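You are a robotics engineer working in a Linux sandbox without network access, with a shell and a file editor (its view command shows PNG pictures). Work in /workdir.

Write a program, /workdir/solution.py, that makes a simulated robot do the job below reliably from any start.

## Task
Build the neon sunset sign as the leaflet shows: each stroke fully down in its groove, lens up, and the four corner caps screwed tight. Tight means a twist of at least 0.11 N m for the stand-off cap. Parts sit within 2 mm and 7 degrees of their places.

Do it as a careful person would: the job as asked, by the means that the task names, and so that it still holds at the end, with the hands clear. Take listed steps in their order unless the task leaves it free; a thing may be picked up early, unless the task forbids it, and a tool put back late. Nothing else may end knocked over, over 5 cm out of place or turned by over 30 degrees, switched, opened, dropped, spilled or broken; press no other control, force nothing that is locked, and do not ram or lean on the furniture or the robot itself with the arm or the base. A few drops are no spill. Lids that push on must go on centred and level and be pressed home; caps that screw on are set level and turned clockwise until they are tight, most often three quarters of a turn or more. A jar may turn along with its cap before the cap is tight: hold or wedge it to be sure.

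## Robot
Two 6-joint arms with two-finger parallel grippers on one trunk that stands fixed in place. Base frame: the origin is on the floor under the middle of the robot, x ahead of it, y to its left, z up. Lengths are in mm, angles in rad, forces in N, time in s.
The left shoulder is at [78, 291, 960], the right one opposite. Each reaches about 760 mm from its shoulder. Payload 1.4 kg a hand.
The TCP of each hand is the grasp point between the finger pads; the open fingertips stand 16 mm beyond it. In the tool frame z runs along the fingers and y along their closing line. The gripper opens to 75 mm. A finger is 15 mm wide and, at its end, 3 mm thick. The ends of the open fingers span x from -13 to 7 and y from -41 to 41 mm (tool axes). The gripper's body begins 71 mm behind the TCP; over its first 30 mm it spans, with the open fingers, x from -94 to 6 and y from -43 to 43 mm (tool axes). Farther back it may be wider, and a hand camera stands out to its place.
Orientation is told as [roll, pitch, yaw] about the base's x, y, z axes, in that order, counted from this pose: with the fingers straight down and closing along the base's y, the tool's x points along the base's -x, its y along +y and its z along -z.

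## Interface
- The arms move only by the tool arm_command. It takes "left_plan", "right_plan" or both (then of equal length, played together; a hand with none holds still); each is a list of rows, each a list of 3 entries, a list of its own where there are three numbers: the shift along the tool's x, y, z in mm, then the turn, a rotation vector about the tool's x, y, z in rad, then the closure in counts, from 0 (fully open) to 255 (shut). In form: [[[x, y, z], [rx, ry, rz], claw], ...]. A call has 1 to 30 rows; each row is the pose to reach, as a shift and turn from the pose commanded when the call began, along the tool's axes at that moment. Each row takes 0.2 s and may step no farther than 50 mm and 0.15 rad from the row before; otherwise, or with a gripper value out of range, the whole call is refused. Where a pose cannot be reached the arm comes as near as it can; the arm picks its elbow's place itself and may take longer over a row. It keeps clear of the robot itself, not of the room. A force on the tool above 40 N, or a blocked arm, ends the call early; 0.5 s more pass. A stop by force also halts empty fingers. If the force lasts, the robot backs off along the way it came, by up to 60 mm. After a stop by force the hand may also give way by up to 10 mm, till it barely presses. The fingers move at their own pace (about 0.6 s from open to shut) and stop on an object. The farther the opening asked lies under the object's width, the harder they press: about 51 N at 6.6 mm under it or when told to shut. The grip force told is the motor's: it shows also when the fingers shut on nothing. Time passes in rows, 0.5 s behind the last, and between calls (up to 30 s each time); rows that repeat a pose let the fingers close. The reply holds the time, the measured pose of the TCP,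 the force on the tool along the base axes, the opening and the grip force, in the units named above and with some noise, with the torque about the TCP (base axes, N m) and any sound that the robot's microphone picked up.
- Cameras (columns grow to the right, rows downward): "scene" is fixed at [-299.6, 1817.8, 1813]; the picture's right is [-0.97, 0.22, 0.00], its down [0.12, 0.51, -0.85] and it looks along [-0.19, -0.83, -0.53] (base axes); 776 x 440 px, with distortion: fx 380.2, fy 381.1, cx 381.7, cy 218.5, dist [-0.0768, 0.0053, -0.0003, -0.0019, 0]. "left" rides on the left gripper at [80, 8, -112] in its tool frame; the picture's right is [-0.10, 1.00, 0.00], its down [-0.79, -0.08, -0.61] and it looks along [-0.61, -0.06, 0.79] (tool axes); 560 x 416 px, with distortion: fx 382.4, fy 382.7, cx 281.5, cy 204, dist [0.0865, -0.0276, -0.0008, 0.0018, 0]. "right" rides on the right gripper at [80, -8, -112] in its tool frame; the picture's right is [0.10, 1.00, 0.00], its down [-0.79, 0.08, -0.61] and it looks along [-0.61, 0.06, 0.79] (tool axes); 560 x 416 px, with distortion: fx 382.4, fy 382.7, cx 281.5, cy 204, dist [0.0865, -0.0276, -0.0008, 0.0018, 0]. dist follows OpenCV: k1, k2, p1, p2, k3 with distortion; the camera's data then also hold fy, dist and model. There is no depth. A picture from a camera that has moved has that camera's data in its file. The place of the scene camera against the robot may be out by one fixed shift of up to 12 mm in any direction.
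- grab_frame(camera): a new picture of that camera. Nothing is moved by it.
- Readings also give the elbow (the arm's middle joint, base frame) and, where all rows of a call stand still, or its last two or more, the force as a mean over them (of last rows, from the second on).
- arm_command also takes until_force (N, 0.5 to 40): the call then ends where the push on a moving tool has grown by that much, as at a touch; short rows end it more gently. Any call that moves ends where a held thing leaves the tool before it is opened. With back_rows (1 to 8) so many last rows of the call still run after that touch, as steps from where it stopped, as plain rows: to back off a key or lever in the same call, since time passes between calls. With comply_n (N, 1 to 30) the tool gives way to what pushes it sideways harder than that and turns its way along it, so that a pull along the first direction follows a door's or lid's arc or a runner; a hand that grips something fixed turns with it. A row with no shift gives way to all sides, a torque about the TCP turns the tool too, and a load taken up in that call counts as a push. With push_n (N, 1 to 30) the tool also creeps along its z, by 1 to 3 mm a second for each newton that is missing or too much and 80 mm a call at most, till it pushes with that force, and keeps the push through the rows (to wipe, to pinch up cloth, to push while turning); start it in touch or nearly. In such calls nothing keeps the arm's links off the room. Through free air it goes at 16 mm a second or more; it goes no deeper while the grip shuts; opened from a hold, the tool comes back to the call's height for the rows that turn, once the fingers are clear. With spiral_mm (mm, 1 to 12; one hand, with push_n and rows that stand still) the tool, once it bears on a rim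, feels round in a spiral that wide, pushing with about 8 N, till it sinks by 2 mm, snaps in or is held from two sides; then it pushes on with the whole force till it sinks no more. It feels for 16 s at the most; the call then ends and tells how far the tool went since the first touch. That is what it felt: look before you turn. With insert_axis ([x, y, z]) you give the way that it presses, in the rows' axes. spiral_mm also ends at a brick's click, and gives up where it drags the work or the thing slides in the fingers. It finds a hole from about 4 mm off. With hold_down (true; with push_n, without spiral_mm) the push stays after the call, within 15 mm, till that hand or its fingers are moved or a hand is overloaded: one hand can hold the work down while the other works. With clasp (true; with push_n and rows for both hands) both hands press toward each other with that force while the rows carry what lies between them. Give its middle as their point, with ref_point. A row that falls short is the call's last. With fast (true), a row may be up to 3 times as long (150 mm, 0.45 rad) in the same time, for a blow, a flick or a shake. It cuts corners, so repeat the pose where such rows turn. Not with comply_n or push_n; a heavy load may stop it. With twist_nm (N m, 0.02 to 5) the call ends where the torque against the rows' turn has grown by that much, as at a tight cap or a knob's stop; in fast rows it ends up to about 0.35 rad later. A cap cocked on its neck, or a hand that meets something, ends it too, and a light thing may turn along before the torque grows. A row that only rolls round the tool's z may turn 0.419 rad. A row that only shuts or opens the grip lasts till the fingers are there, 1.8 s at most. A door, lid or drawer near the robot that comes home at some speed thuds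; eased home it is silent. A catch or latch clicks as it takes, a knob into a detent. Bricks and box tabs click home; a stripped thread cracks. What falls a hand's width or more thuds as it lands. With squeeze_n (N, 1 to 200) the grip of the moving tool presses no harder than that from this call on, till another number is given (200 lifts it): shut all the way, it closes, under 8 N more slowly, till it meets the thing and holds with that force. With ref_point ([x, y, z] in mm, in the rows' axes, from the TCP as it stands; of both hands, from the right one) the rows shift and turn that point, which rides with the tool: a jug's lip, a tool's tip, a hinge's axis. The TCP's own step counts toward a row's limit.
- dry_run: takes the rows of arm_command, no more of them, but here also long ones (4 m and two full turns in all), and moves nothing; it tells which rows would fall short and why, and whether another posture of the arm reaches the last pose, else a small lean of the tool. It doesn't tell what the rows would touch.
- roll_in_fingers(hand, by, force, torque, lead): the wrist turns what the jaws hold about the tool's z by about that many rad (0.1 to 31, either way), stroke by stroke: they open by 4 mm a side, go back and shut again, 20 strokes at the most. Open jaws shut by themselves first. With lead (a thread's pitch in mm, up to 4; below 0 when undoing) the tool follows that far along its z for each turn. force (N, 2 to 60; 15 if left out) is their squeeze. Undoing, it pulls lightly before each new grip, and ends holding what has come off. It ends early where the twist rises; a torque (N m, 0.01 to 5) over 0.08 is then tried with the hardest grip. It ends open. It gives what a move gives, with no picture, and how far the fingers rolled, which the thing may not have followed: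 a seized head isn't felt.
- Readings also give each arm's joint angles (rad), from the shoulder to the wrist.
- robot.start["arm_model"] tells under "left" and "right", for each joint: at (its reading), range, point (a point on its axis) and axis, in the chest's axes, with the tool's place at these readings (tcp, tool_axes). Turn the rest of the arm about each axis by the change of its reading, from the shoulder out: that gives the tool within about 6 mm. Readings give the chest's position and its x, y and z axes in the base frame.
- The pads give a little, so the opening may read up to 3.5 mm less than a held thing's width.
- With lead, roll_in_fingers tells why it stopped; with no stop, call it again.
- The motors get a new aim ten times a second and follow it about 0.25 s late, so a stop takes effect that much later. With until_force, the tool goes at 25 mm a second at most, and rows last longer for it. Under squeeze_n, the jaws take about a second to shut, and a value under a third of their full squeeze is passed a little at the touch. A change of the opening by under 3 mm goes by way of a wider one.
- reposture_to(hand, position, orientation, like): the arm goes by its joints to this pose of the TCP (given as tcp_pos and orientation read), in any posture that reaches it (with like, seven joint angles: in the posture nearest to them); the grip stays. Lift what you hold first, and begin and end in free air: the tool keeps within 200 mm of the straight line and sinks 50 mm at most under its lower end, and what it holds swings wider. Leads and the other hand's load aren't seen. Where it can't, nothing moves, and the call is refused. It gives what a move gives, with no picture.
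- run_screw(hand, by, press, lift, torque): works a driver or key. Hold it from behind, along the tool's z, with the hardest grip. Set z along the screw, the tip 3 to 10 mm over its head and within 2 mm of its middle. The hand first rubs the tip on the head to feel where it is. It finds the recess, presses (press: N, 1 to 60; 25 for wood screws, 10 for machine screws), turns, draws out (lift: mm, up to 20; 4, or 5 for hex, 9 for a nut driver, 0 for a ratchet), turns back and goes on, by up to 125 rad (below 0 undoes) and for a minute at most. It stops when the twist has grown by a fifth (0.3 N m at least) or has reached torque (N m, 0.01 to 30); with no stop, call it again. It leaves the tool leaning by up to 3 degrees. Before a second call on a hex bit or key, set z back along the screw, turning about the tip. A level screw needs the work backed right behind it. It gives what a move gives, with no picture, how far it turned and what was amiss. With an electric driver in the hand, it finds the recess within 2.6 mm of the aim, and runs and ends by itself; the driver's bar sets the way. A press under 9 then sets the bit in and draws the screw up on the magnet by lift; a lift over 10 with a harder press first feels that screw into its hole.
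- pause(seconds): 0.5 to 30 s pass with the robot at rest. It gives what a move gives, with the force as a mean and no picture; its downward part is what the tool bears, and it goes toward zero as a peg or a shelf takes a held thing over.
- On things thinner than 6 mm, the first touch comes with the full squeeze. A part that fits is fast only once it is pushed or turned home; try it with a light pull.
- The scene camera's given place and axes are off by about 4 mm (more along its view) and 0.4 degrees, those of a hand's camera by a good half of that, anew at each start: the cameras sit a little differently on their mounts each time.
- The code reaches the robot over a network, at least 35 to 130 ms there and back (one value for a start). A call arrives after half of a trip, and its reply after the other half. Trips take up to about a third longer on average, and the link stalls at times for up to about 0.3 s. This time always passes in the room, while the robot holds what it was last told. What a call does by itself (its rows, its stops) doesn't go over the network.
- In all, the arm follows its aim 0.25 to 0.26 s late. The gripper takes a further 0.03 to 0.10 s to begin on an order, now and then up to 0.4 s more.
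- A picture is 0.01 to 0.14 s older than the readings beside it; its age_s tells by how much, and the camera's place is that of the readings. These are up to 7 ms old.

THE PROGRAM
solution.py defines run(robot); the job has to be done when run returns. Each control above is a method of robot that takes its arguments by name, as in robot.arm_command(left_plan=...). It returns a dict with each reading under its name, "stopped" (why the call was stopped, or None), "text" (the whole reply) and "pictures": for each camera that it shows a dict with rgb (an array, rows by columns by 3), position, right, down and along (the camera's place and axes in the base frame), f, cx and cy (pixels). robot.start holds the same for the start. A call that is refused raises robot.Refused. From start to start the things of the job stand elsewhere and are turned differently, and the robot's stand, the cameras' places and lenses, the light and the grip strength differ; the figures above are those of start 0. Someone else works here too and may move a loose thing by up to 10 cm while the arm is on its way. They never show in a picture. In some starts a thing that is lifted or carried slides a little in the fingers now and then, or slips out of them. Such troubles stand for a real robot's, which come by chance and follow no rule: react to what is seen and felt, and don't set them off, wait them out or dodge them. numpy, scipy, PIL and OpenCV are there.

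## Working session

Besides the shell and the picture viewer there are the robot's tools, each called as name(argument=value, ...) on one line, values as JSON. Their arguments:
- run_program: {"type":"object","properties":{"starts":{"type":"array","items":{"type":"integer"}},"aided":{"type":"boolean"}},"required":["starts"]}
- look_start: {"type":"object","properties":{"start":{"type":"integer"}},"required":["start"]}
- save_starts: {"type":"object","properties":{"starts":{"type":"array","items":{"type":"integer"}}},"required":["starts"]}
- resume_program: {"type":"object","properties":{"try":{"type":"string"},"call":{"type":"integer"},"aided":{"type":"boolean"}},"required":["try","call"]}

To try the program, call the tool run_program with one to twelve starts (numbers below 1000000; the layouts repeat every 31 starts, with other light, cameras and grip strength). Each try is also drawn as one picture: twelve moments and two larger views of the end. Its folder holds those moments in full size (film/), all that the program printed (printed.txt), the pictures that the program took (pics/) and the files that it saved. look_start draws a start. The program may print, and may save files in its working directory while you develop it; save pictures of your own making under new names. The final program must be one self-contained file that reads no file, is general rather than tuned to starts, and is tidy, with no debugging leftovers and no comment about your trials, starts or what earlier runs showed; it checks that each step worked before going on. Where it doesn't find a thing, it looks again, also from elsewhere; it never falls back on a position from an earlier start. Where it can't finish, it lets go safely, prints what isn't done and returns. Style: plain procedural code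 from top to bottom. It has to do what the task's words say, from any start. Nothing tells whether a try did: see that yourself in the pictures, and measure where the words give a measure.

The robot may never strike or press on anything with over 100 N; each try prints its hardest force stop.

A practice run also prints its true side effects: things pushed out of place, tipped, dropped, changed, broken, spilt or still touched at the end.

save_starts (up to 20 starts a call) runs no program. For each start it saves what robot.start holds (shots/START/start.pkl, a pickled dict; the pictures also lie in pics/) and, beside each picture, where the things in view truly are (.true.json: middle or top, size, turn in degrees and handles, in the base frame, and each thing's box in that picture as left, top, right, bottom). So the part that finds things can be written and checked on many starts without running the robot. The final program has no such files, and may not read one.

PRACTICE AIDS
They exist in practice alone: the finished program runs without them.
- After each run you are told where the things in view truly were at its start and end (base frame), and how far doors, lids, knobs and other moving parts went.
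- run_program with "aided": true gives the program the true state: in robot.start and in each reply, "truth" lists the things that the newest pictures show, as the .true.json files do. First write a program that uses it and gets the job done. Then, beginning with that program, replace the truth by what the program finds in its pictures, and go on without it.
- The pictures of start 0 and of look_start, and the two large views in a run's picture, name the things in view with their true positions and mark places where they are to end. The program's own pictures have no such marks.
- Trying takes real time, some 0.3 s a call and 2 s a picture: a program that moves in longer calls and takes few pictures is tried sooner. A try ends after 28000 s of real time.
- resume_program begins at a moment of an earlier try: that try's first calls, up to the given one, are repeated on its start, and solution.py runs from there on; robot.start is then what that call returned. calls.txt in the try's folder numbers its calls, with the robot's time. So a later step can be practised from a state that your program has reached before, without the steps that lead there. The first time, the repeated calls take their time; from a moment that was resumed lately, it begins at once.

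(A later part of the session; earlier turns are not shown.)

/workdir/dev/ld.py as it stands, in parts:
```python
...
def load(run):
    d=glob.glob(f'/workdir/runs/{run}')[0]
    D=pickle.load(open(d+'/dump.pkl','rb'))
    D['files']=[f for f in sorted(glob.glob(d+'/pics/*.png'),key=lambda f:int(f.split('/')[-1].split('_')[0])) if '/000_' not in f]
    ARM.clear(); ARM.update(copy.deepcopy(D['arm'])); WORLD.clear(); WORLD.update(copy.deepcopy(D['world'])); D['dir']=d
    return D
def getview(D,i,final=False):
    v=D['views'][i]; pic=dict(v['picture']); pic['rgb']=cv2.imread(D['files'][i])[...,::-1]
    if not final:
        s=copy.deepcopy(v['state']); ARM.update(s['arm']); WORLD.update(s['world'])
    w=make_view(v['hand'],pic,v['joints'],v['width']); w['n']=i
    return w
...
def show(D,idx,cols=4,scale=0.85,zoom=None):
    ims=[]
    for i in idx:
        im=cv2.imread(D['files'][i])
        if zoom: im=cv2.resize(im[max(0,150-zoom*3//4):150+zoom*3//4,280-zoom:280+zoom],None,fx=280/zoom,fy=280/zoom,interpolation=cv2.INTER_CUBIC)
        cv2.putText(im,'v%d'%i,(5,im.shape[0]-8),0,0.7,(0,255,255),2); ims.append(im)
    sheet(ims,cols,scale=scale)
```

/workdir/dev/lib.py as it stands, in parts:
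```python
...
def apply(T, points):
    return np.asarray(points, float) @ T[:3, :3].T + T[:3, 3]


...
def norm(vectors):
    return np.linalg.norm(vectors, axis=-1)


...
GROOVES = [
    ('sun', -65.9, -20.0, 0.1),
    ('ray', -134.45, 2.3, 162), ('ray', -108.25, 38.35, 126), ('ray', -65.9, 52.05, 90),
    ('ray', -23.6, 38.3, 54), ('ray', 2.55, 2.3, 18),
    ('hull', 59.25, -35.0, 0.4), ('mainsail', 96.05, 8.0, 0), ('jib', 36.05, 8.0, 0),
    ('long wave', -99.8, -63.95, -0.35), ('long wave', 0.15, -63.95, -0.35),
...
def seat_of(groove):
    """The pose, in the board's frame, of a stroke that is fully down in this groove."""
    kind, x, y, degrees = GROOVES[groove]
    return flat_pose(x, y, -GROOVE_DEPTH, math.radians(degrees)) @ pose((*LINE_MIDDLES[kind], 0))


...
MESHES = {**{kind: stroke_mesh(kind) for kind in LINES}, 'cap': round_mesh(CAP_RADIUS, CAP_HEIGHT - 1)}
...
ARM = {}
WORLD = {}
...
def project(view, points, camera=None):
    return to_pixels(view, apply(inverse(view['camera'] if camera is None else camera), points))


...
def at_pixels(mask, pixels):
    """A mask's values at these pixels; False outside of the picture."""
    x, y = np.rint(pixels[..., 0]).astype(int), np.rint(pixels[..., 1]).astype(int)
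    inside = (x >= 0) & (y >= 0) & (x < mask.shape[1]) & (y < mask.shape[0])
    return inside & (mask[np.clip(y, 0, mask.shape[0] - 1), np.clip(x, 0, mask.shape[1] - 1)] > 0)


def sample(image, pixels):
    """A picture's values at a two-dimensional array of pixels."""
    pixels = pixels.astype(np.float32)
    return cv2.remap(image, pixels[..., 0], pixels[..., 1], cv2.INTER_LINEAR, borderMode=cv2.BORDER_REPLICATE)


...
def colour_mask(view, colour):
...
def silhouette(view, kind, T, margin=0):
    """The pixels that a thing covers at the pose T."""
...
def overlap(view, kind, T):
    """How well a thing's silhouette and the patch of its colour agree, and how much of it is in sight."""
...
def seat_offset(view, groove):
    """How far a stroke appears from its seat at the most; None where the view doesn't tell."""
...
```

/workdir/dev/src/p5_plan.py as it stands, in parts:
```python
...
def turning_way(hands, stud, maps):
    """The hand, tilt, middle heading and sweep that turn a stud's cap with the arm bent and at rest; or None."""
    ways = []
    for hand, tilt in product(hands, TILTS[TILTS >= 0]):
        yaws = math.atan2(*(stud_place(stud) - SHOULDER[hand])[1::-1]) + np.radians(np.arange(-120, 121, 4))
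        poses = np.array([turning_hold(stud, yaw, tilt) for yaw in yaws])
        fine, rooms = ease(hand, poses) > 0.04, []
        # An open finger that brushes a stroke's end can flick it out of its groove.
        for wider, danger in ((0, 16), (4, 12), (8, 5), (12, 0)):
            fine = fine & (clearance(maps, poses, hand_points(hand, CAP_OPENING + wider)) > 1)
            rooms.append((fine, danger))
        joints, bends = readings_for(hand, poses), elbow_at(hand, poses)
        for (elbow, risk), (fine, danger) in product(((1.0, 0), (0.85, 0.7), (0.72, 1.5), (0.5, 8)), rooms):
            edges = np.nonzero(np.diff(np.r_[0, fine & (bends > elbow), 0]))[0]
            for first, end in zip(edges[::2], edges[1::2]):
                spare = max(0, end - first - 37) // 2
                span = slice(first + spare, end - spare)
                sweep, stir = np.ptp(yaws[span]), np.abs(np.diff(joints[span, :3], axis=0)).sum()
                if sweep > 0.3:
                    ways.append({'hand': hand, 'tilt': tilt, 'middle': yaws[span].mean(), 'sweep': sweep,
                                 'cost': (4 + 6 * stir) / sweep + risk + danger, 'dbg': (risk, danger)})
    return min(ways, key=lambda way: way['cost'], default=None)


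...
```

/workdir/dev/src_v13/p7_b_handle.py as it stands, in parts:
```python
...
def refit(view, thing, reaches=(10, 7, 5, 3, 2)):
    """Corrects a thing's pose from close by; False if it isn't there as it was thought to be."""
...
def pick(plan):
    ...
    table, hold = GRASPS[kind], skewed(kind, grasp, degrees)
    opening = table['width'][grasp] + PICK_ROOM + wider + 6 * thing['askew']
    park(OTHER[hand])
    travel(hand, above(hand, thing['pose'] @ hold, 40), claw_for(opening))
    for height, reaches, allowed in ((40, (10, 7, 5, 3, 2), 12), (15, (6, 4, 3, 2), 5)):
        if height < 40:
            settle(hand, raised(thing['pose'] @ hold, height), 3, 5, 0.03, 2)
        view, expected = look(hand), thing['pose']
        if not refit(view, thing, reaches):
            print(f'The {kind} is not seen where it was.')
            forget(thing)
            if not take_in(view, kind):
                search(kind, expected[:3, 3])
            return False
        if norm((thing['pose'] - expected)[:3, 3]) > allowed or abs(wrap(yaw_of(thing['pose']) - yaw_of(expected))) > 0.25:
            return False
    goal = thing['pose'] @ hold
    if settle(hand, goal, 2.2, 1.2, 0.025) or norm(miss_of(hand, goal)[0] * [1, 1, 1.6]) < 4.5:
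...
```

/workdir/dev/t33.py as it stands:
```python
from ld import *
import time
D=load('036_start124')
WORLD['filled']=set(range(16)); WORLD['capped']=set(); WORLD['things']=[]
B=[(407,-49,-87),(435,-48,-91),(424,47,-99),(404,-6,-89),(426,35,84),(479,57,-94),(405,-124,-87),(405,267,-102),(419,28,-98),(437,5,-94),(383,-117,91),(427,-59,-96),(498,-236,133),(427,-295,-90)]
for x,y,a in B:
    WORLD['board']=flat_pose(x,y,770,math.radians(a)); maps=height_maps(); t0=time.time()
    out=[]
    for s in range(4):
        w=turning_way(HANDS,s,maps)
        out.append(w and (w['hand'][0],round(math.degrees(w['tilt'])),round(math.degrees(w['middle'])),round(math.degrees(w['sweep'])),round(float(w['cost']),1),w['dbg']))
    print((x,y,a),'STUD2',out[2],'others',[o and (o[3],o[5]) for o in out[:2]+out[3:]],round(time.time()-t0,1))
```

```bash
cd /workdir/dev; python - <<'E'
def sub(f,a,b):
    s=open(f).read(); assert s.count(a)==1,(f,a,s.count(a)); open(f,'w').write(s.replace(a,b))
f='src/p5_plan.py'
sub(f,"((0, 16), (4, 12), (8, 5), (12, 0))","((0, 16), (4, 10), (8, 1.5), (12, 0))")
sub(f,"/ sweep + risk + danger,","/ sweep + risk + danger + 12 * max(tilt - 0.27, 0),")
f='src/p7_b_handle.py'
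sub(f,'''        if not refit(view, thing, reaches):
''','''        # From very near, a cap's top may mirror the dark hand and not show.
        if not refit(view, thing, reaches) and not (kind == 'cap' and height < 40):
''')
E
./mk.sh; python t33.py
cat > t34.py <<'E'
from ld import *
lib.log=lambda *a:None
from collections import defaultdict
R=defaultdict(list)
for run in ['036_start124','036_start126','036_start130','036_start134','036_start128','036_start135']:
    D=load(run)
    for i in range(60,len(D['views']),2):
        s=D['views'][i]['state']
        if s['arm'][D['views'][i]['hand']]['held']: continue
        v=None
        for g in (7,14,15):
            v=v or getview(D,i)
            seat=WORLD['board']@seat_of(g); kind=GROOVES[g][0]
            if not(norm((seat-v['camera'])[:3,3])<270 and overlap(v,kind,seat)[1]>0.9): continue
            filled=g in s['world']['filled']
            if not filled and len(s['world']['filled'])==g: continue
            o=seat_offset(v,g)
            if o is None: continue
            T=WORLD['board']@seat_of(g)
            top=project(v,apply(T,MESHES[kind][1:-1,5]-[0,0,2]))
            m=silhouette(v,kind,T)&v['free']
            px=project(v,apply(T,MESHES[kind][:,4:7])); px=px[at_pixels(v['free'],px)]
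            br=np.median(sample(v['smooth'],px[None]).max(-1))/ARM[v['hand']]['wood'].max()
            R[kind,filled].append((o,(m&colour_mask(v,'white')).sum()/m.sum(),br))
for k,x in R.items():
    x=np.array(x); print(k,len(x),'offset<2:',(x[:,0]<2).mean().round(2),'cover',np.percentile(x[:,1],[0,5,50,95,100]).round(2),'bright',np.percentile(x[:,2],[0,5,50,95,100]).round(2))
E
python t34.py; python pv.py 039_start110 1380 1440 0.6 | cut -c1-60
```

```text
(407, -49, -87) STUD2 ('l', 8, 45, 80, 3.5, (0, 0)) others [(148, (0, 0)), (148, (0, 0)), (148, (0, 0))] 0.8
(435, -48, -91) STUD2 ('l', 15, 26, 56, 7.6, (1.5, 0)) others [(144, (0, 0)), (148, (0, 0)), (144, (0, 0))] 0.7
(424, 47, -99) STUD2 ('l', 8, 42, 104, 4.5, (1.5, 0)) others [(144, (0, 0)), (148, (0, 0)), (148, (0, 0))] 0.7
(404, -6, -89) STUD2 ('l', 8, 47, 84, 3.3, (0, 0)) others [(144, (0, 0)), (148, (0, 0)), (148, (0, 0))] 0.7
(426, 35, 84) STUD2 ('r', 8, 54, 128, 2.3, (0, 0)) others [(148, (0, 0)), (136, (0, 0)), (144, (0, 0))] 0.7
(479, 57, -94) STUD2 ('l', 22, 20, 36, 11.5, (0.7, 0)) others [(144, (0, 0)), (148, (0, 0)), (80, (0.7, 0))] 0.7
(405, -124, -87) STUD2 ('l', 15, -87, 64, 7.2, (1.5, 0)) others [(148, (0, 0)), (148, (0, 0)), (148, (0, 0))] 0.7
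(405, 267, -102) STUD2 ('l', 15, 47, 112, 3.1, (0, 0)) others [(144, (0, 0)), (144, (0, 0)), (144, (0, 0))] 0.8
(419, 28, -98) STUD2 ('l', 8, 42, 100, 4.6, (1.5, 0)) others [(144, (0, 0)), (148, (0, 0)), (148, (0, 0))] 0.8
(437, 5, -94) STUD2 ('l', 15, 37, 76, 6.6, (1.5, 0)) others [(144, (0, 0)), (148, (0, 0)), (144, (0, 0))] 0.7
(383, -117, 91) STUD2 ('r', 8, 57, 116, 2.5, (0, 0)) others [(148, (0, 0)), (144, (0, 0)), (148, (0, 0))] 0.7
(427, -59, -96) STUD2 ('l', 22, 20, 48, 11.8, (1.5, 0)) others [(144, (0, 0)), (148, (0, 0)), (148, (0, 0))] 0.7
(498, -236, 133) STUD2 ('r', 8, -76, 116, 2.6, (0, 0)) others [(48, (0, 0)), (148, (0, 0)), (148, (0, 0))] 0.7
(427, -295, -90) STUD2 ('r', 8, 61, 124, 3.2, (0.7, 0)) others [(148, (0, 0)), (148, (0, 0)), (144, (0, 0))] 0.8
('gull', False) 10 offset<2: 0.7 cover [0.29 0.29 0.49 0.87 0.88] bright [0.33 0.35 0.42 0.44 0.44]
('mainsail', True) 28 offset<2: 0.61 cover [0.64 0.72 0.88 0.97 0.98] bright [1.2  1.21 1.38 1.55 1.69]
('gull', True) 41 offset<2: 0.85 cover [0.72 0.77 0.89 0.97 1.  ] bright [1.06 1.16 1.3  1.5  1.64]
1382 2389.0 1454_right.png [ 118. -266. 1058.] [ 0.34  0.64 
1384 2390.9 1456_right.png [ 232. -216. 1066.] [ 0.51  0.49 
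1386 2392.7 1458_right.png [ 330. -183. 1053.] [ 0.59  0.49 
1388 2396.2 1460_right.png [ 159. -257. 1088.] [ 0.47 -0.56 
1390 2398.1 1462_right.png [ 174. -254. 1087.] [ 0.37 -0.22 
1392 2401.4 1464_right.png [ 171. -399. 1074.] [ 0.35  0.48 
1394 2403.7 1466_right.png [ 342. -253. 1071.] [ 0.81  0.16 
1396 2405.5 1468_right.png [ 300. -315. 1068.] [ 0.82 -0.13 
1398 2407.8 1470_right.png [ 348. -260. 1090.] [ 0.47 -0.55 
1400 2411.2 1472_right.png [ 156. -483. 1075.] [ 0.49  0.33 
1403 2416.6 1475_left.png [190. 274. 906.] [ 0.74 -0.26 -0.6
1405 2421.3 1477_left.png [262. 118. 905.] [ 0.27  0.75 -0.6
1407 2423.7 1479_left.png [279. 114. 904.] [ 0.19  0.79 -0.5
1409 2428.5 1481_left.png [190. 259. 908.] [ 0.77 -0.17 -0.6
1411 2431.1 1483_left.png [190. 280. 908.] [ 0.73 -0.3  -0.6
1413 2435.8 1486_left.png [252. 120. 907.] [ 0.32  0.74 -0.5
1415 2438.2 1488_left.png [266. 114. 905.] [ 0.23  0.77 -0.5
1417 2442.9 1490_left.png [186. 265. 908.] [ 0.76 -0.21 -0.6
1420 2448.3 1493_right.png [ 282. -176. 1018.] [ 0.5   0.31 
1422 2451.0 1495_right.png [ 254.  -76. 1000.] [ 0.62 -0.24 
1426 2460.7 1499_left.png [289.   7. 995.] [ 0.4  -0.62 -0.6
1429 2469.9 1502_right.png [ 342. -260.  998.] [ 0.07  0.67 
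1431 2472.7 1504_right.png [ 279. -176. 1027.] [ 0.5   0.31 
1433 2474.7 1506_right.png [ 227. -201. 1070.] [ 0.6   0.41 
1435 2476.5 1508_right.png [ 320. -167. 1054.] [ 0.66  0.39 
1437 2478.4 1510_right.png [ 344. -233. 1068.] [ 0.82  0.03 
1439 2481.1 1512_right.png [ 173. -251. 1087.] [ 0.37 -0.62 
```

View /tmp/a.png

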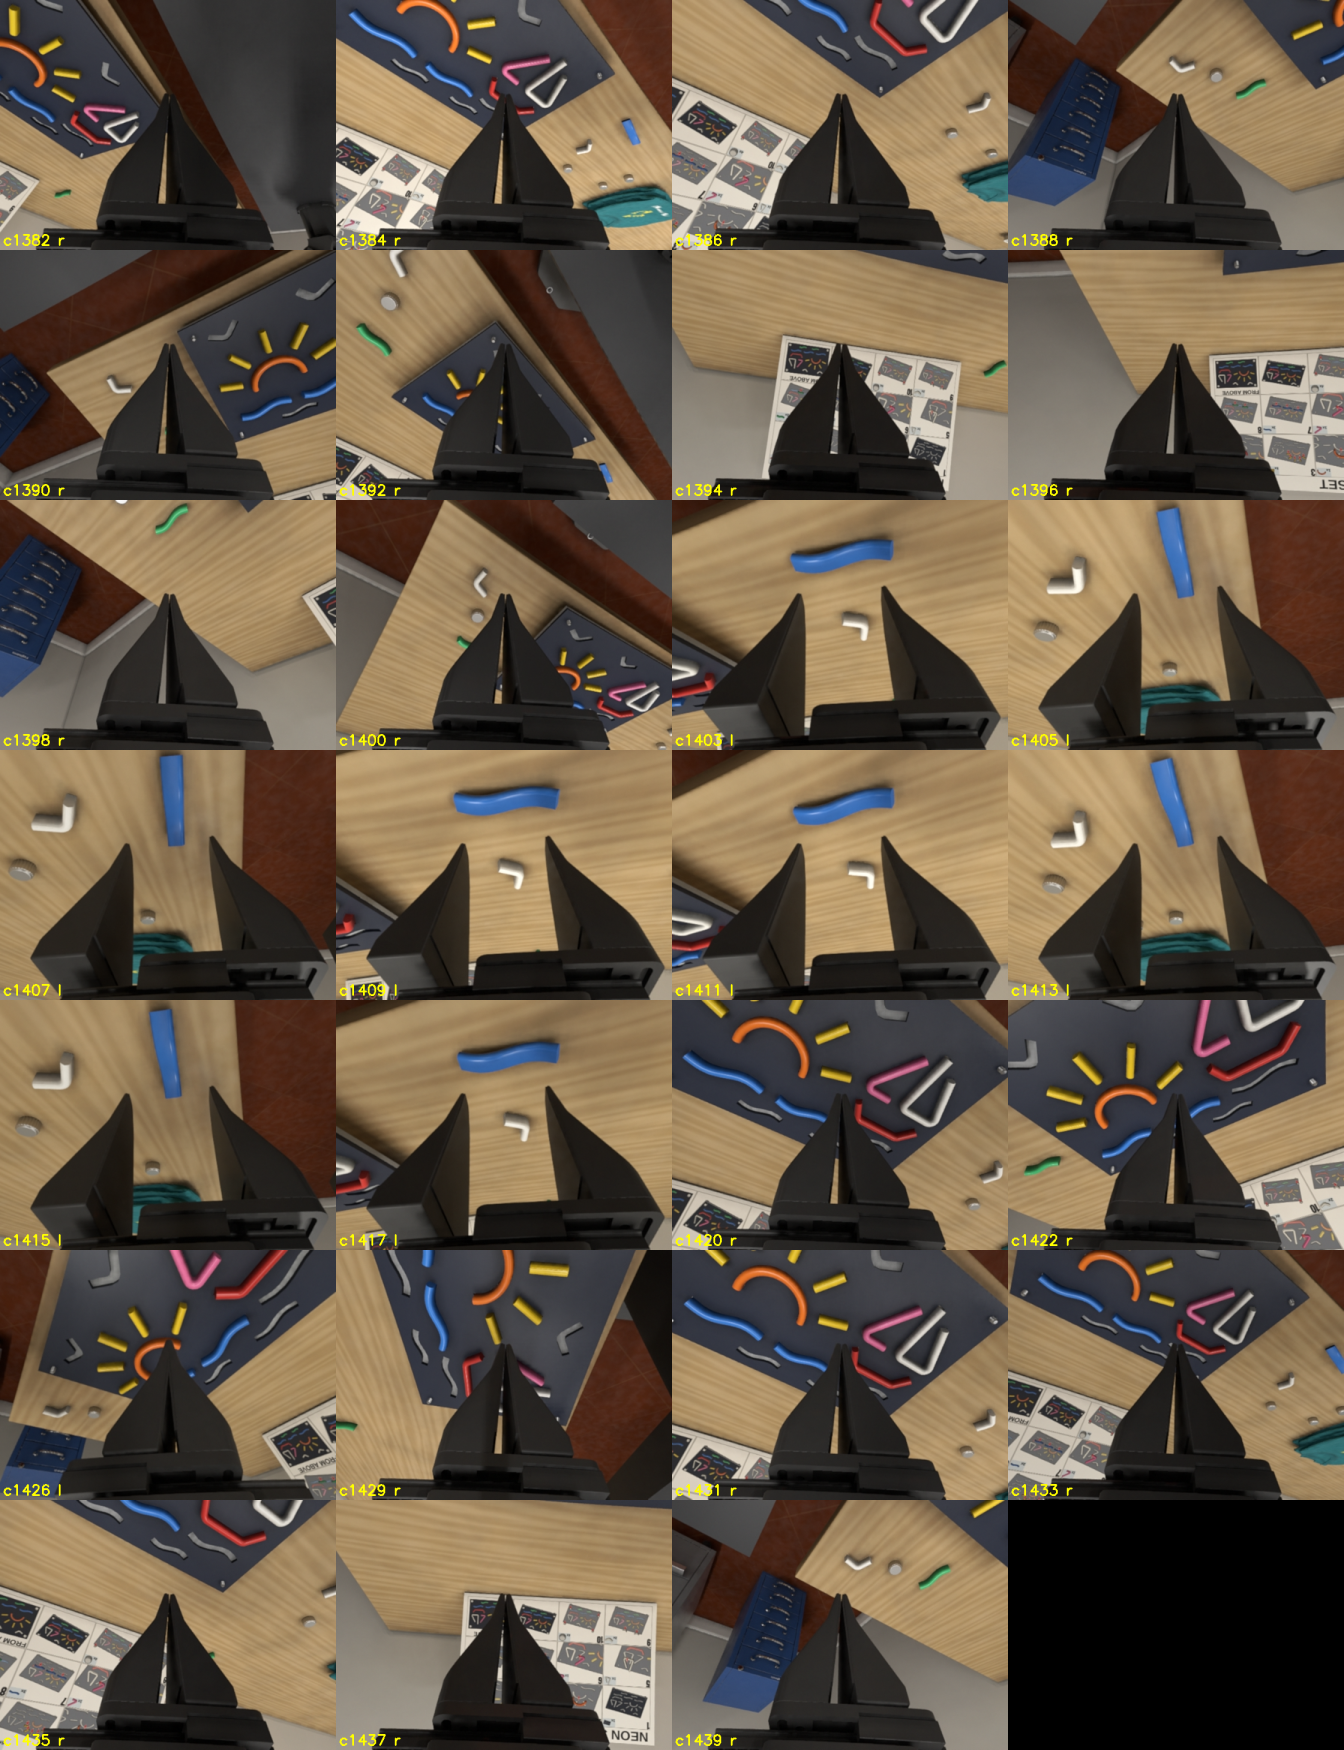

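```bash
cd /workdir/dev; ls; wc -l src/*; grep -n "dbg" src/p5_plan.py
```

```text
ba.pkl
ba.py
base0.py
board0.py
bview.py
cam0.py
cov.py
d_main.py
edge.py
endv.py
fake.py
final.py
final_v11.py
final_v13.py
fitb.py
full.py
gerr.py
ins.py
kerr.py
kin0.py
layouts.pkl
ld.py
lib.py
lib_old.py
mk.sh
mkx.py
moved.py
mp.py
o1.txt
o2.txt
or13.txt
oracle.py
oracle2.py
poses0.pkl
pv.py
reach.py
rel.py
s_main.py
sheet.py
src
src_v1
src_v10
src_v11
src_v12
src_v13
src_v2
src_v3
src_v4
src_v5
src_v6
src_v7
src_v8
src_v9
t.py
t1.py
t10.py
t11.py
t12.py
t13.py
t14.py
t15.py
t16.py
t17.py
t18.py
t19.py
t2.py
t20.py
t21.py
t22.py
t23.py
t24.py
t25.py
t26.py
t27.py
t28.py
t29.py
t3.py
t30.py
t31.py
t32.py
t33.py
t34.py
t4.py
t5.py
t6.py
t7.py
t8.py
t9.py
tr.py
truths.pkl
undef.py
upd.py
votes.py
x_cap.py
x_first.py
x_ins.py
x_ins2.py
x_main.py
x_ring.py
x_servo.py
x_steep.py
x_survey.py
x_under.py
x_under2.py
    32 src/dbg.py
   376 src/p1_geom.py
   270 src/p2_board.py
   276 src/p3_parts.py
   170 src/p4_motion.py
   534 src/p5_plan.py
   143 src/p6_survey.py
   184 src/p7_a_look.py
   364 src/p7_b_handle.py
   201 src/p7_c_board.py
   160 src/p7_d_stroke.py
   163 src/p7_e_cap.py
    64 src/p8_main.py
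  2937 total
439:                                 'cost': (4 + 6 * stir) / sweep + risk + danger + 12 * max(tilt - 0.27, 0), 'dbg': (risk, danger)})
```

```bash
cd /workdir/dev; cat src/p7_d_stroke.py
```

```text
# ---------------------------------------------------------------- setting a stroke in

# Where the lead comes down, along the groove from its end and across it.
TAPS = [(-3, 0), (-3.5, -2.3), (-3.5, 2.3), (-5.5, 0)]
TAP_FORCE, END_FORCE, WAG = 2.5, 2.8, math.radians(1.5)


def press_in(hand, way, slack):
    """From above its groove, taps a stroke's lead in and then lowers the rest; True if it went down to within slack."""
    held, side = ARM[hand]['held'], way['side']
    mouth, end = raised(WORLD['board'] @ way['seat'] @ way['frame'], GROOVE_DEPTH), way['frame'][:3, 3]

    def lead_place():
        T = inverse(mouth) @ held_pose(hand) @ way['frame']
        return T[:3, 3] - [0, 0, FOOT_HALF_WIDTH * abs(T[2, 1])]

    def step(place, force=(0, 0, 0), share=1.0, yaw=0.0):
        T = led_in(way, place, share, yaw)
        at = T @ inverse(held['grip'])
        return pushing(hand, at, apply(T, end) if share else apply(at, TIP), mouth[:3, :3] @ force, lag)

    def note(tag):  #DBG
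        log('  I', tag, lead_place(), np.degrees(turn_of(inverse(mouth) @ held_pose(hand) @ way['frame'])))  #DBG

    rim = 0.0
    for x, y in TAPS:
        y = side * (y - 6 * way['roll'])
        lag = lag_of(hand) if lead_place()[2] > rim + 2 else lag
        drive(hand, [step((x, y, rim + height)) for height in (5, 4, 3.3, 3)])
        note('near')  #DBG
        lag = lag_of(hand)
        drive(hand, [step((x, y, rim + 3 - 6 * share), (0, 0, -TAP_FORCE * share ** 2)) for share in (0.3, 0.6, 0.85, 1)]
              + [step((x, y + side * share, rim - 4), (0, side * share * TAP_FORCE, -TAP_FORCE))
                 for share in (0, 0.5, 1, 1, 0.3)])
        note('tap')  #DBG
        if lead_place()[2] < rim - 2.6:
            break
        rim = max(rim, lead_place()[2] - 0.5)
        drive(hand, [step((x, y, height)) for height in (rim, rim + 3)])
    else:
        return False
    x, y, floor = lead_place()
    drive(hand, [step((x + share * (0.5 - x), y / 2, floor), (share * END_FORCE, across * side, -1))
                 for share, across in ((0.3, 0.5), (0.7, 1), (1, 0), (1, -1), (1, 0), (1, 1), (1, 0))])
    note('along')  #DBG
    if lead_place()[0] > 6.3 or lead_place()[2] > floor + 1.7:
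        return False
    shares = (0.88, 0.76, 0.65, 0.55, 0.46, 0.38, 0.31, 0.25, 0.2, 0.15, 0.11, 0.07, 0.04, 0.02, 0.01, 0.01)
    drive(hand, [step((0.5, 0, floor), (END_FORCE, 1.2 * math.cos(turn), -1.5 - 2 * (1 - share)), share, WAG * math.sin(turn))
                 for share, turn in zip(shares, np.arange(1, 17) * math.pi / 2)])
    note('level')  #DBG
    if norm(lead_place()[:2]) > 9:
        return False
    for wider in (1, 2):
        turns = np.arange(12) * math.pi / 3
        sizes = np.minimum(1, np.minimum(turns + 0.6, turns[-1] - turns) / 2)
        drive(hand, [step((0, 0, floor), (3 * size * math.cos(turn), 3 * size * math.sin(turn), -2.5 - 0.35 * turn), 0,
                          wider * size * WAG * math.sin(1.5 * turn)) for size, turn in zip(sizes, turns)])
        note('final')  #DBG
        if lead_place()[2] < floor + 1.3:
            break
    return lead_place()[2] < floor + slack and holding(hand)


def seat_offset(view, groove):
    """How far a stroke appears from its seat at the most; None where the view doesn't tell."""
    kind, seat = GROOVES[groove][0], seat_of(groove)
    if not see_board(view, (WORLD['board'] @ seat)[:3, 3], silhouette(view, kind, WORLD['board'] @ seat, 7)):
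        return None
    T, line = WORLD['board'] @ seat, MESHES[kind][:, 5]
    fit = fit_thing(view, kind, T, np.diag(1 / np.square([5, 5, 0.02, 0.001, 0.001, 0.2])), (8, 5, 3, 2), sunk=True)
    offset = norm(apply(fit['pose'], line) - apply(T, line)).max() if fit and fit['share'] > 0.3 else np.inf
    log('  offset', groove, offset, fit and (fit['hits'], round(float(fit['share']), 2)), true_near(T[:3, 3]))  #DBG
    return offset


def is_seated(hand, groove):
    """Looks from up to four sides whether a stroke is down in its groove."""
    offsets = []
    for _, view in zip(range(4), close_views(hand, WORLD['board'] @ seat_of(groove), (90, -90))):
        offset = seat_offset(view, groove)
        offsets += [] if offset is None else [offset]
        if offsets and (offsets[0] < 1.4 or len(offsets) > 1 and max(offsets) < 2.0):
            return True
        if len(offsets) == 3 or len(offsets) == 2 and min(offsets) > 2.5:
            break
    return not offsets or np.median(offsets) < 2.0


def try_groove(hand, groove):
    """Tries the best ways into a groove with the held stroke; True if it is down."""
    ways, costs = ways_into(groove), way_costs(hand, groove, [ARM[hand]['held']['grasp']], height_maps())[:, 0]
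    for slack in (1.3, 2.6):
        way = ways[np.argmin(costs)]
        log('WAY', groove, round(math.degrees(yaw_of(way['frame']))), way['side'], round(math.degrees(way['pitch'])), round(math.degrees(way['roll'])), costs.min())  #DBG
        costs[np.argmin(costs)] += 1.2
        if not hover(hand, lambda: led_in(way, (-3, 0, 12))):
            return False
        log('  joints', ARM[hand]['joints'])  #DBG
        if press_in(hand, way, slack):
            return True
        log('NOT DOWN')  #DBG
        unload(hand)
    return False


def give_back(hand, finish):
    """Sets aside a held thing that wouldn't go in, to be taken afresh and in another way."""
    held, maps = ARM[hand]['held'], height_maps()
    print(f'The {held["kind"]} would not go in; taking it afresh.')
    blame(held, hand, held['grasp'])
    set_aside(hand, {other: finish(other, maps) + GRASPS[held['kind']]['cost'] + held['troubles'][other] for other in HANDS})


def note_unseated(groove):
    """Finds a stroke that lies on the board about its groove."""
    log('NOT SEATED', groove)  #DBG
    kind, seat = GROOVES[groove][0], WORLD['board'] @ seat_of(groove)
    print(f'The {kind} is not down in its groove.')
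    WORLD['filled'].discard(groove)
    if not any(take_in(view, kind) for view in views_of(seat[:3, 3], 220)):
        WORLD['things'].append(new_thing(kind, raised(seat, 3), askew=True))


def build_stroke(groove):
    """Fetches a groove's stroke, sets it in and checks it; False if it won't stay down."""
    def finish(hand, maps):
        return groove_costs(hand, groove, maps)

    for _ in range(7):
        hand = fetch(GROOVES[groove][0], finish)
        if hand is None:
            return False
        if try_groove(hand, groove):
            let_go(hand, RELEASE_ROOM)
            if is_seated(hand, groove):
                print(f'Stroke {groove + 1}, the {GROOVES[groove][0]}, is in.')
                WORLD['filled'].add(groove)
                return True
            note_unseated(groove)
        elif ARM[hand]['held']:
            give_back(hand, finish)
    return False


def unseated_grooves():
    """Looks over the whole sign once more; the grooves whose strokes are no longer down."""
    doubtful = set(WORLD['filled'])
    for x, y in ((-95, 40), (-70, -60), (70, -60), (80, 30), (0, 50)):
        for view in views_of(apply(WORLD['board'], (x, y, 0)), 210):
            for groove in sorted(doubtful):
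                seat = WORLD['board'] @ seat_of(groove)
                if overlap(view, GROOVES[groove][0], seat)[1] > 0.9 and norm((seat - view['camera'])[:3, 3]) < 270:
                    offset = seat_offset(view, groove)
                    doubtful -= {groove} if offset is not None and offset < 1.2 else set()
            break
    log('DOUBTFUL', sorted(doubtful))  #DBG
    return [groove for groove in sorted(doubtful) if not is_seated(nearer_hand((WORLD['board'] @ seat_of(groove))[:3, 3]), groove)]
```

```bash
cd /workdir/dev; cat src/p7_a_look.py src/p8_main.py
```

```text
# ---------------------------------------------------------------- looking again

MOST_SEARCHES = 14


def known(kind):
    return [thing for thing in WORLD['things'] if thing['kind'] == kind]


def forget(thing):
    WORLD['things'] = things_but(thing)


def nearer_hand(point):
    return min(HANDS, key=lambda hand: norm(point - SHOULDER[hand]))


def visit(hand, T):
    """A view from this pose, with the other arm out of the way."""
    park(OTHER[hand])
    travel(hand, T, SHUT)
    return look(hand)


def views_of(point, distance, first=None):
    """Views of a point, one after the other, from ever other sides."""
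    first = first or nearer_hand(point)
    for hand, roll, tilt in ((first, 0, 0), (first, 60, 10), (OTHER[first], 0, 10), (first, -60, 10)):
        T = view_pose(hand, point, distance, roll * SIDE[hand], tilt)
        if T is not None:
            yield visit(hand, T)


def close_views(hand, T, degrees):
    """Close views of a thing at the pose T from about these directions in its frame, then from farther off."""
    maps, poses = height_maps(), []
    for off in np.radians([0, 25, -25, 50, -50]):
        for yaw in yaw_of(T) + np.radians(degrees) + off:
            for tilt in np.radians([15, 25, 33]):
                at = tool_pose(T[:3, 3] + [-12 * math.cos(yaw), -12 * math.sin(yaw), 62], yaw, tilt)
                if ease(hand, at) > 0.03 and clearance(maps, at, hand_points(hand, 50)) > 15:
                    poses.append((3 * abs(off) + norm(turn_of(inverse(tool(hand)) @ at)), yaw, at))
                    break
    while poses:
        _, yaw, at = min(poses, key=lambda entry: entry[0])
        poses = [entry for entry in poses if abs(wrap(entry[1] - yaw)) > 0.6]
        park(OTHER[hand])
        travel(hand, at, claw_for(50))
        yield look(hand)
    yield from views_of(T[:3, 3], 220)


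def loose_pixels(view):
    """The free pixels less those of the strokes and caps that are in place."""
    board, mask = WORLD['board'], view['free'].copy()
    for groove in WORLD['filled']:
        mask[silhouette(view, GROOVES[groove][0], board @ seat_of(groove), 3) > 0] = 0
    for stud in WORLD['capped']:
        mask[silhouette(view, 'cap', pose(stud_place(stud) + [0, 0, 2]), 5) > 0] = 0
    return mask


def without_grooves(view, mask):
    """A mask less the empty grooves, whose floors look like white strokes."""
    mask = mask.copy()
    for groove, (kind, *_) in enumerate(GROOVES):
        pixels = project(view, apply(WORLD['board'] @ seat_of(groove), MESHES[kind][:, [1, 9]] + [0, 0, 1]))
        if groove not in WORLD['filled'] and at_pixels(view['free'], pixels).any():
            cv2.polylines(mask, [np.int32(pixels[:, 0]), np.int32(pixels[:, 1])], False, 0, 3)
            cv2.fillPoly(mask, [np.int32(np.vstack([pixels[:, 0], pixels[::-1, 1]]))], 0)
    return mask


def inspect_cap(thing):
    """Looks at a cap from several sides, and tells it as it stands, or as it lies with its hole at one end."""
    upright, lying, rounds, for_flip = thing['pose'], thing['pose'], [], 0.0
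    middle = box_points((-4, 0, CAP_RADIUS - 4), (4, 0, CAP_RADIUS + 4), 0.5)
    for _, view in zip(range(4), close_views(nearer_hand(lying[:3, 3]), lying, range(0, 360, 90))):
        points, fit = shine_near(view, upright, CAP_HEIGHT), lying_cap_fit(view, lying)
        if points is not None and fit:
            upright, lying = pose((*points.mean(0)[:2], upright[2, 3])), fit['pose']
            rounds.append(roundness(points))
            facing = unit((view['camera'] - lying)[:3, 3]) @ lying[:3, 1]
            face = project(view, apply(lying, middle + [0, np.sign(facing) * CAP_HEIGHT / 2, 0]))
            for_flip += facing * (abs(facing) > 0.35) * (min(at_pixels(colour_mask(view, 'white'), face).mean(), 0.3) - 0.12)
            log('  inspect', rounds[-1], fit['share'], facing, at_pixels(colour_mask(view, 'white'), face).mean(), lying[:3, 3], math.degrees(yaw_of(lying)), true_near(lying[:3, 3]))  #DBG
        if len(rounds) == 2 and min(rounds) > 0.935:
            break
    if rounds and np.mean(rounds) < 0.913:
        return new_thing('fallen cap', lying @ flat_pose(0, 0, 0, math.pi * (for_flip > 0)), thing['askew'])
    return new_thing('cap', upright, thing['askew'])


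def take_in(view, kind):
    """Notes a thing of this kind that the view shows and that isn't known yet; True if there is one."""
    mask, beside_board = loose_pixels(view), off_board(view)
    loose = dict(view, free=without_grooves(view, mask) if COLOUR_OF[kind] == 'white' else mask)
    kinds = [other for other, colour in COLOUR_OF.items() if colour == COLOUR_OF[kind]]
    wanted = [other for other in kinds if other.split()[-1] == kind.split()[-1]]
    fits = (find_things(past_board(loose), kinds, TABLE_Z, lambda place: on_open_table(place) and beside_board(place))
            + find_things(loose, kinds, BOARD_Z, lambda place: not beside_board(place)))
    log('  take_in', kind, [(f['kind'], f['pose'][:3, 3].round().tolist(), round(float(f['score']), 2)) for f in fits])  #DBG
    hints = [fit for fit in fits if fit['kind'] in wanted
             and all(norm((fit['pose'] - thing['pose'])[:2, 3]) > 13 for other in wanted for thing in known(other))]
    WORLD['hints'] += hints
    new = [fit for fit in hints if fit['score'] > 0.42]
    if new:
        fit = max(new, key=lambda fit: fit['score'])
        on_board = fit['pose'][2, 3] > TABLE_Z + 15
        thing = new_thing(fit['kind'], levelled(fit['pose'], BOARD_Z if on_board else TABLE_Z), on_board)
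        WORLD['things'].append(inspect_cap(thing) if 'cap' in wanted else thing)
    return bool(new)


def search(kind, near):
    """Looks for a missing thing: near a place, then all over the table, then closely at whatever resembled it."""
    log('SEARCH', kind, near)  #DBG
    WORLD['hints'] = []
    if any(take_in(view, kind) for view in views_of(near, 270)):
        return True
    WORLD['searches'] += 1
    if WORLD['searches'] > MOST_SEARCHES:
        return False
    locate_board()
    aside = (0, 0, 0, 9 * (WORLD['searches'] % 3 - 1), 0)
    poses = [(hand, within_reach(hand, mirrored_pose(hand, *np.add(spot, aside)))) for hand in HANDS for spot in SURVEY]
    poses.sort(key=lambda entry: (entry[0] != nearer_hand(near), norm(entry[1][:2, 3] - near[:2]) // 150))
    if any(take_in(visit(hand, T), kind) for hand, T in poses):
        return True
    hints = [fit['pose'] for fit in sorted(WORLD['hints'], key=lambda fit: -fit['score'])[:4]]
    return any(take_in(view, kind) for T in hints
               for _, view in zip(range(2), close_views(nearer_hand(T[:3, 3]), T, range(0, 360, 90))))


def see_board(view, near, hidden=0):
    """Measures where the board lies as this hand sees it in this posture; False if it isn't seen."""
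    board, about = WORLD['board'], pose((near[0], near[1], BOARD_Z))
    view = dict(view, free=view['free'] & (1 - hidden))
    fit = fit_board(view, inverse(view['camera']) @ board,
                    stiffness=stiffness_about(board, about, (3, 3, 1.0, 0.004, 0.004, 0.02)))
    if fit:  #DBG
        d = inverse(about) @ view['camera'] @ fit['relative'] @ inverse(board) @ about  #DBG
        log('  board', d[:3, 3], np.degrees(turn_of(d)), fit['hits'], fit['share'])  #DBG
    if not fit or fit['hits'] < 30 or fit['share'] < 0.52:
        return False
    WORLD['board'] = view['camera'] @ fit['relative']
    return True


def see_stud(view, stud):
    """Shifts the board's place so that a bare stud is where it shows, bright on the dark board."""
    T, marks = WORLD['board'] @ pose((*STUDS[stud], 0)), np.arange(-24, 25) / 4
    body, about = (silhouette(view, 'stud', T, margin) for margin in (0, 4))
    ground = np.zeros(body.shape, np.uint8)
    fill_hull(ground, project(view, apply(WORLD['board'], np.c_[(BOARD_HALF - 4) * np.sign(STUDS), np.zeros(4)])))
    ground &= view['free'] & (1 - held_pixels(view))
    shifts = np.dstack([*np.meshgrid(marks, marks), np.zeros((len(marks),) * 2)]).reshape(-1, 3)
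    middle = apply(T, (0, 0, STUD_HEIGHT / 2))
    moves = project(view, middle + shifts) - project(view, middle)
    pixels, inside = np.argwhere(about)[:, ::-1], body[about > 0] > 0
    dark = at_pixels(ground, pixels)
    if dark.sum() < 50:
        return
    shade = view['smooth'][..., :2].sum(2)
    bright = np.float32(ground * (np.clip(5 * (shade / np.median(shade[about & ground > 0][~inside[dark]]) - 1.1), 0, 1) - 0.5))
    scores = sample(bright, pixels + moves[:, None]) @ (2.0 * inside - 1) / (0.5 * len(pixels))
    log('  stud', stud, shifts[scores.argmax()] @ WORLD['board'][:3, :3], scores.max())  #DBG
    if scores.max() > 0.45:
        WORLD['board'] = shifted(WORLD['board'], shifts[scores.argmax()])


def locate_board(hand=None):
    """Finds the board anew, from views of the whole of it; False if it isn't found."""
    board = WORLD['board']
    for count, view in enumerate(views_of(board[:3, 3], 280, hand)):
        view = dict(view, free=view['free'] & (1 - held_pixels(view)))
        fit = search_board(view, board[:2, 3], 135, yaw_of(board) + np.radians(np.arange(-45, 46, 3)) * (1 + count // 2))
        T = fit and view['camera'] @ fit['relative']
        log('  locate', fit and (fit['hits'], round(float(fit['share']), 2), T[:3, 3].round(1).tolist(), round(math.degrees(yaw_of(T)), 1), round(lean_of(T), 1)), true_board())  #DBG
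        if fit and fit['hits'] > 130 and abs(T[2, 3] - BOARD_Z) < 8 and lean_of(T) < 3:
            WORLD['board'] = levelled(T, BOARD_Z)
            return True
    return False


# ---------------------------------------------------------------- the job

def rake_in_far_things():
    """While the jib is still loose, draws in what is out of the hands' reach."""
    for _ in range(10):
        far = [thing for thing in WORLD['things'] if not can_pick(thing, height_maps([thing]))]
        if not far or not (any(clear_round(thing) or rake(thing) for thing in far) or arrange_board()):
            return


def mend_strokes():
    """Checks all strokes that are in, and sets those in again that have come up."""
    for groove in unseated_grooves():
        note_unseated(groove)
        build_stroke(groove)


def build_sign():
    """Does the leaflet's steps in their order, and ends at the first one that can't be done."""
    if not survey():
        return
    arrange_board()
    for groove, (kind, *_) in enumerate(GROOVES):
        log('GROOVE', groove, kind)  #DBG
        if kind == 'jib':
            rake_in_far_things()
        if not build_stroke(groove):
            log('FAILED', groove)  #DBG
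            continue  #DBG
            return
    mend_strokes()
    arrange_board()
    for stud in sorted(range(len(STUDS)), key=lambda stud: -stud_place(stud)[0]):
        log('STUD', stud)  #DBG
        build_cap(stud)
    mend_strokes()


def hands_clear():
    """Sets down whatever is still held, and draws both arms back."""
    for hand in HANDS:
        if holding(hand):
            set_aside(hand)
        park(hand)


def run(robot):
    begin(robot)
    try:  #DBG
        work(robot)  #DBG
    finally:  #DBG
        dump()  #DBG
def work(robot):  #DBG
    for step in (build_sign, hands_clear):
        try:
            step()
        except Exception as trouble:
            print(f'Had to stop: {trouble!r}')
            import traceback; traceback.print_exc()  #DBG
    undone = [f'stroke {groove + 1} ({kind})' for groove, (kind, *_) in enumerate(GROOVES) if groove not in WORLD['filled']]
    undone += [f'cap {stud + 1}' for stud in range(len(STUDS)) if stud not in WORLD['tight']]
    print('Not done: ' + ', '.join(undone) if undone else 'The sign is built.')
```

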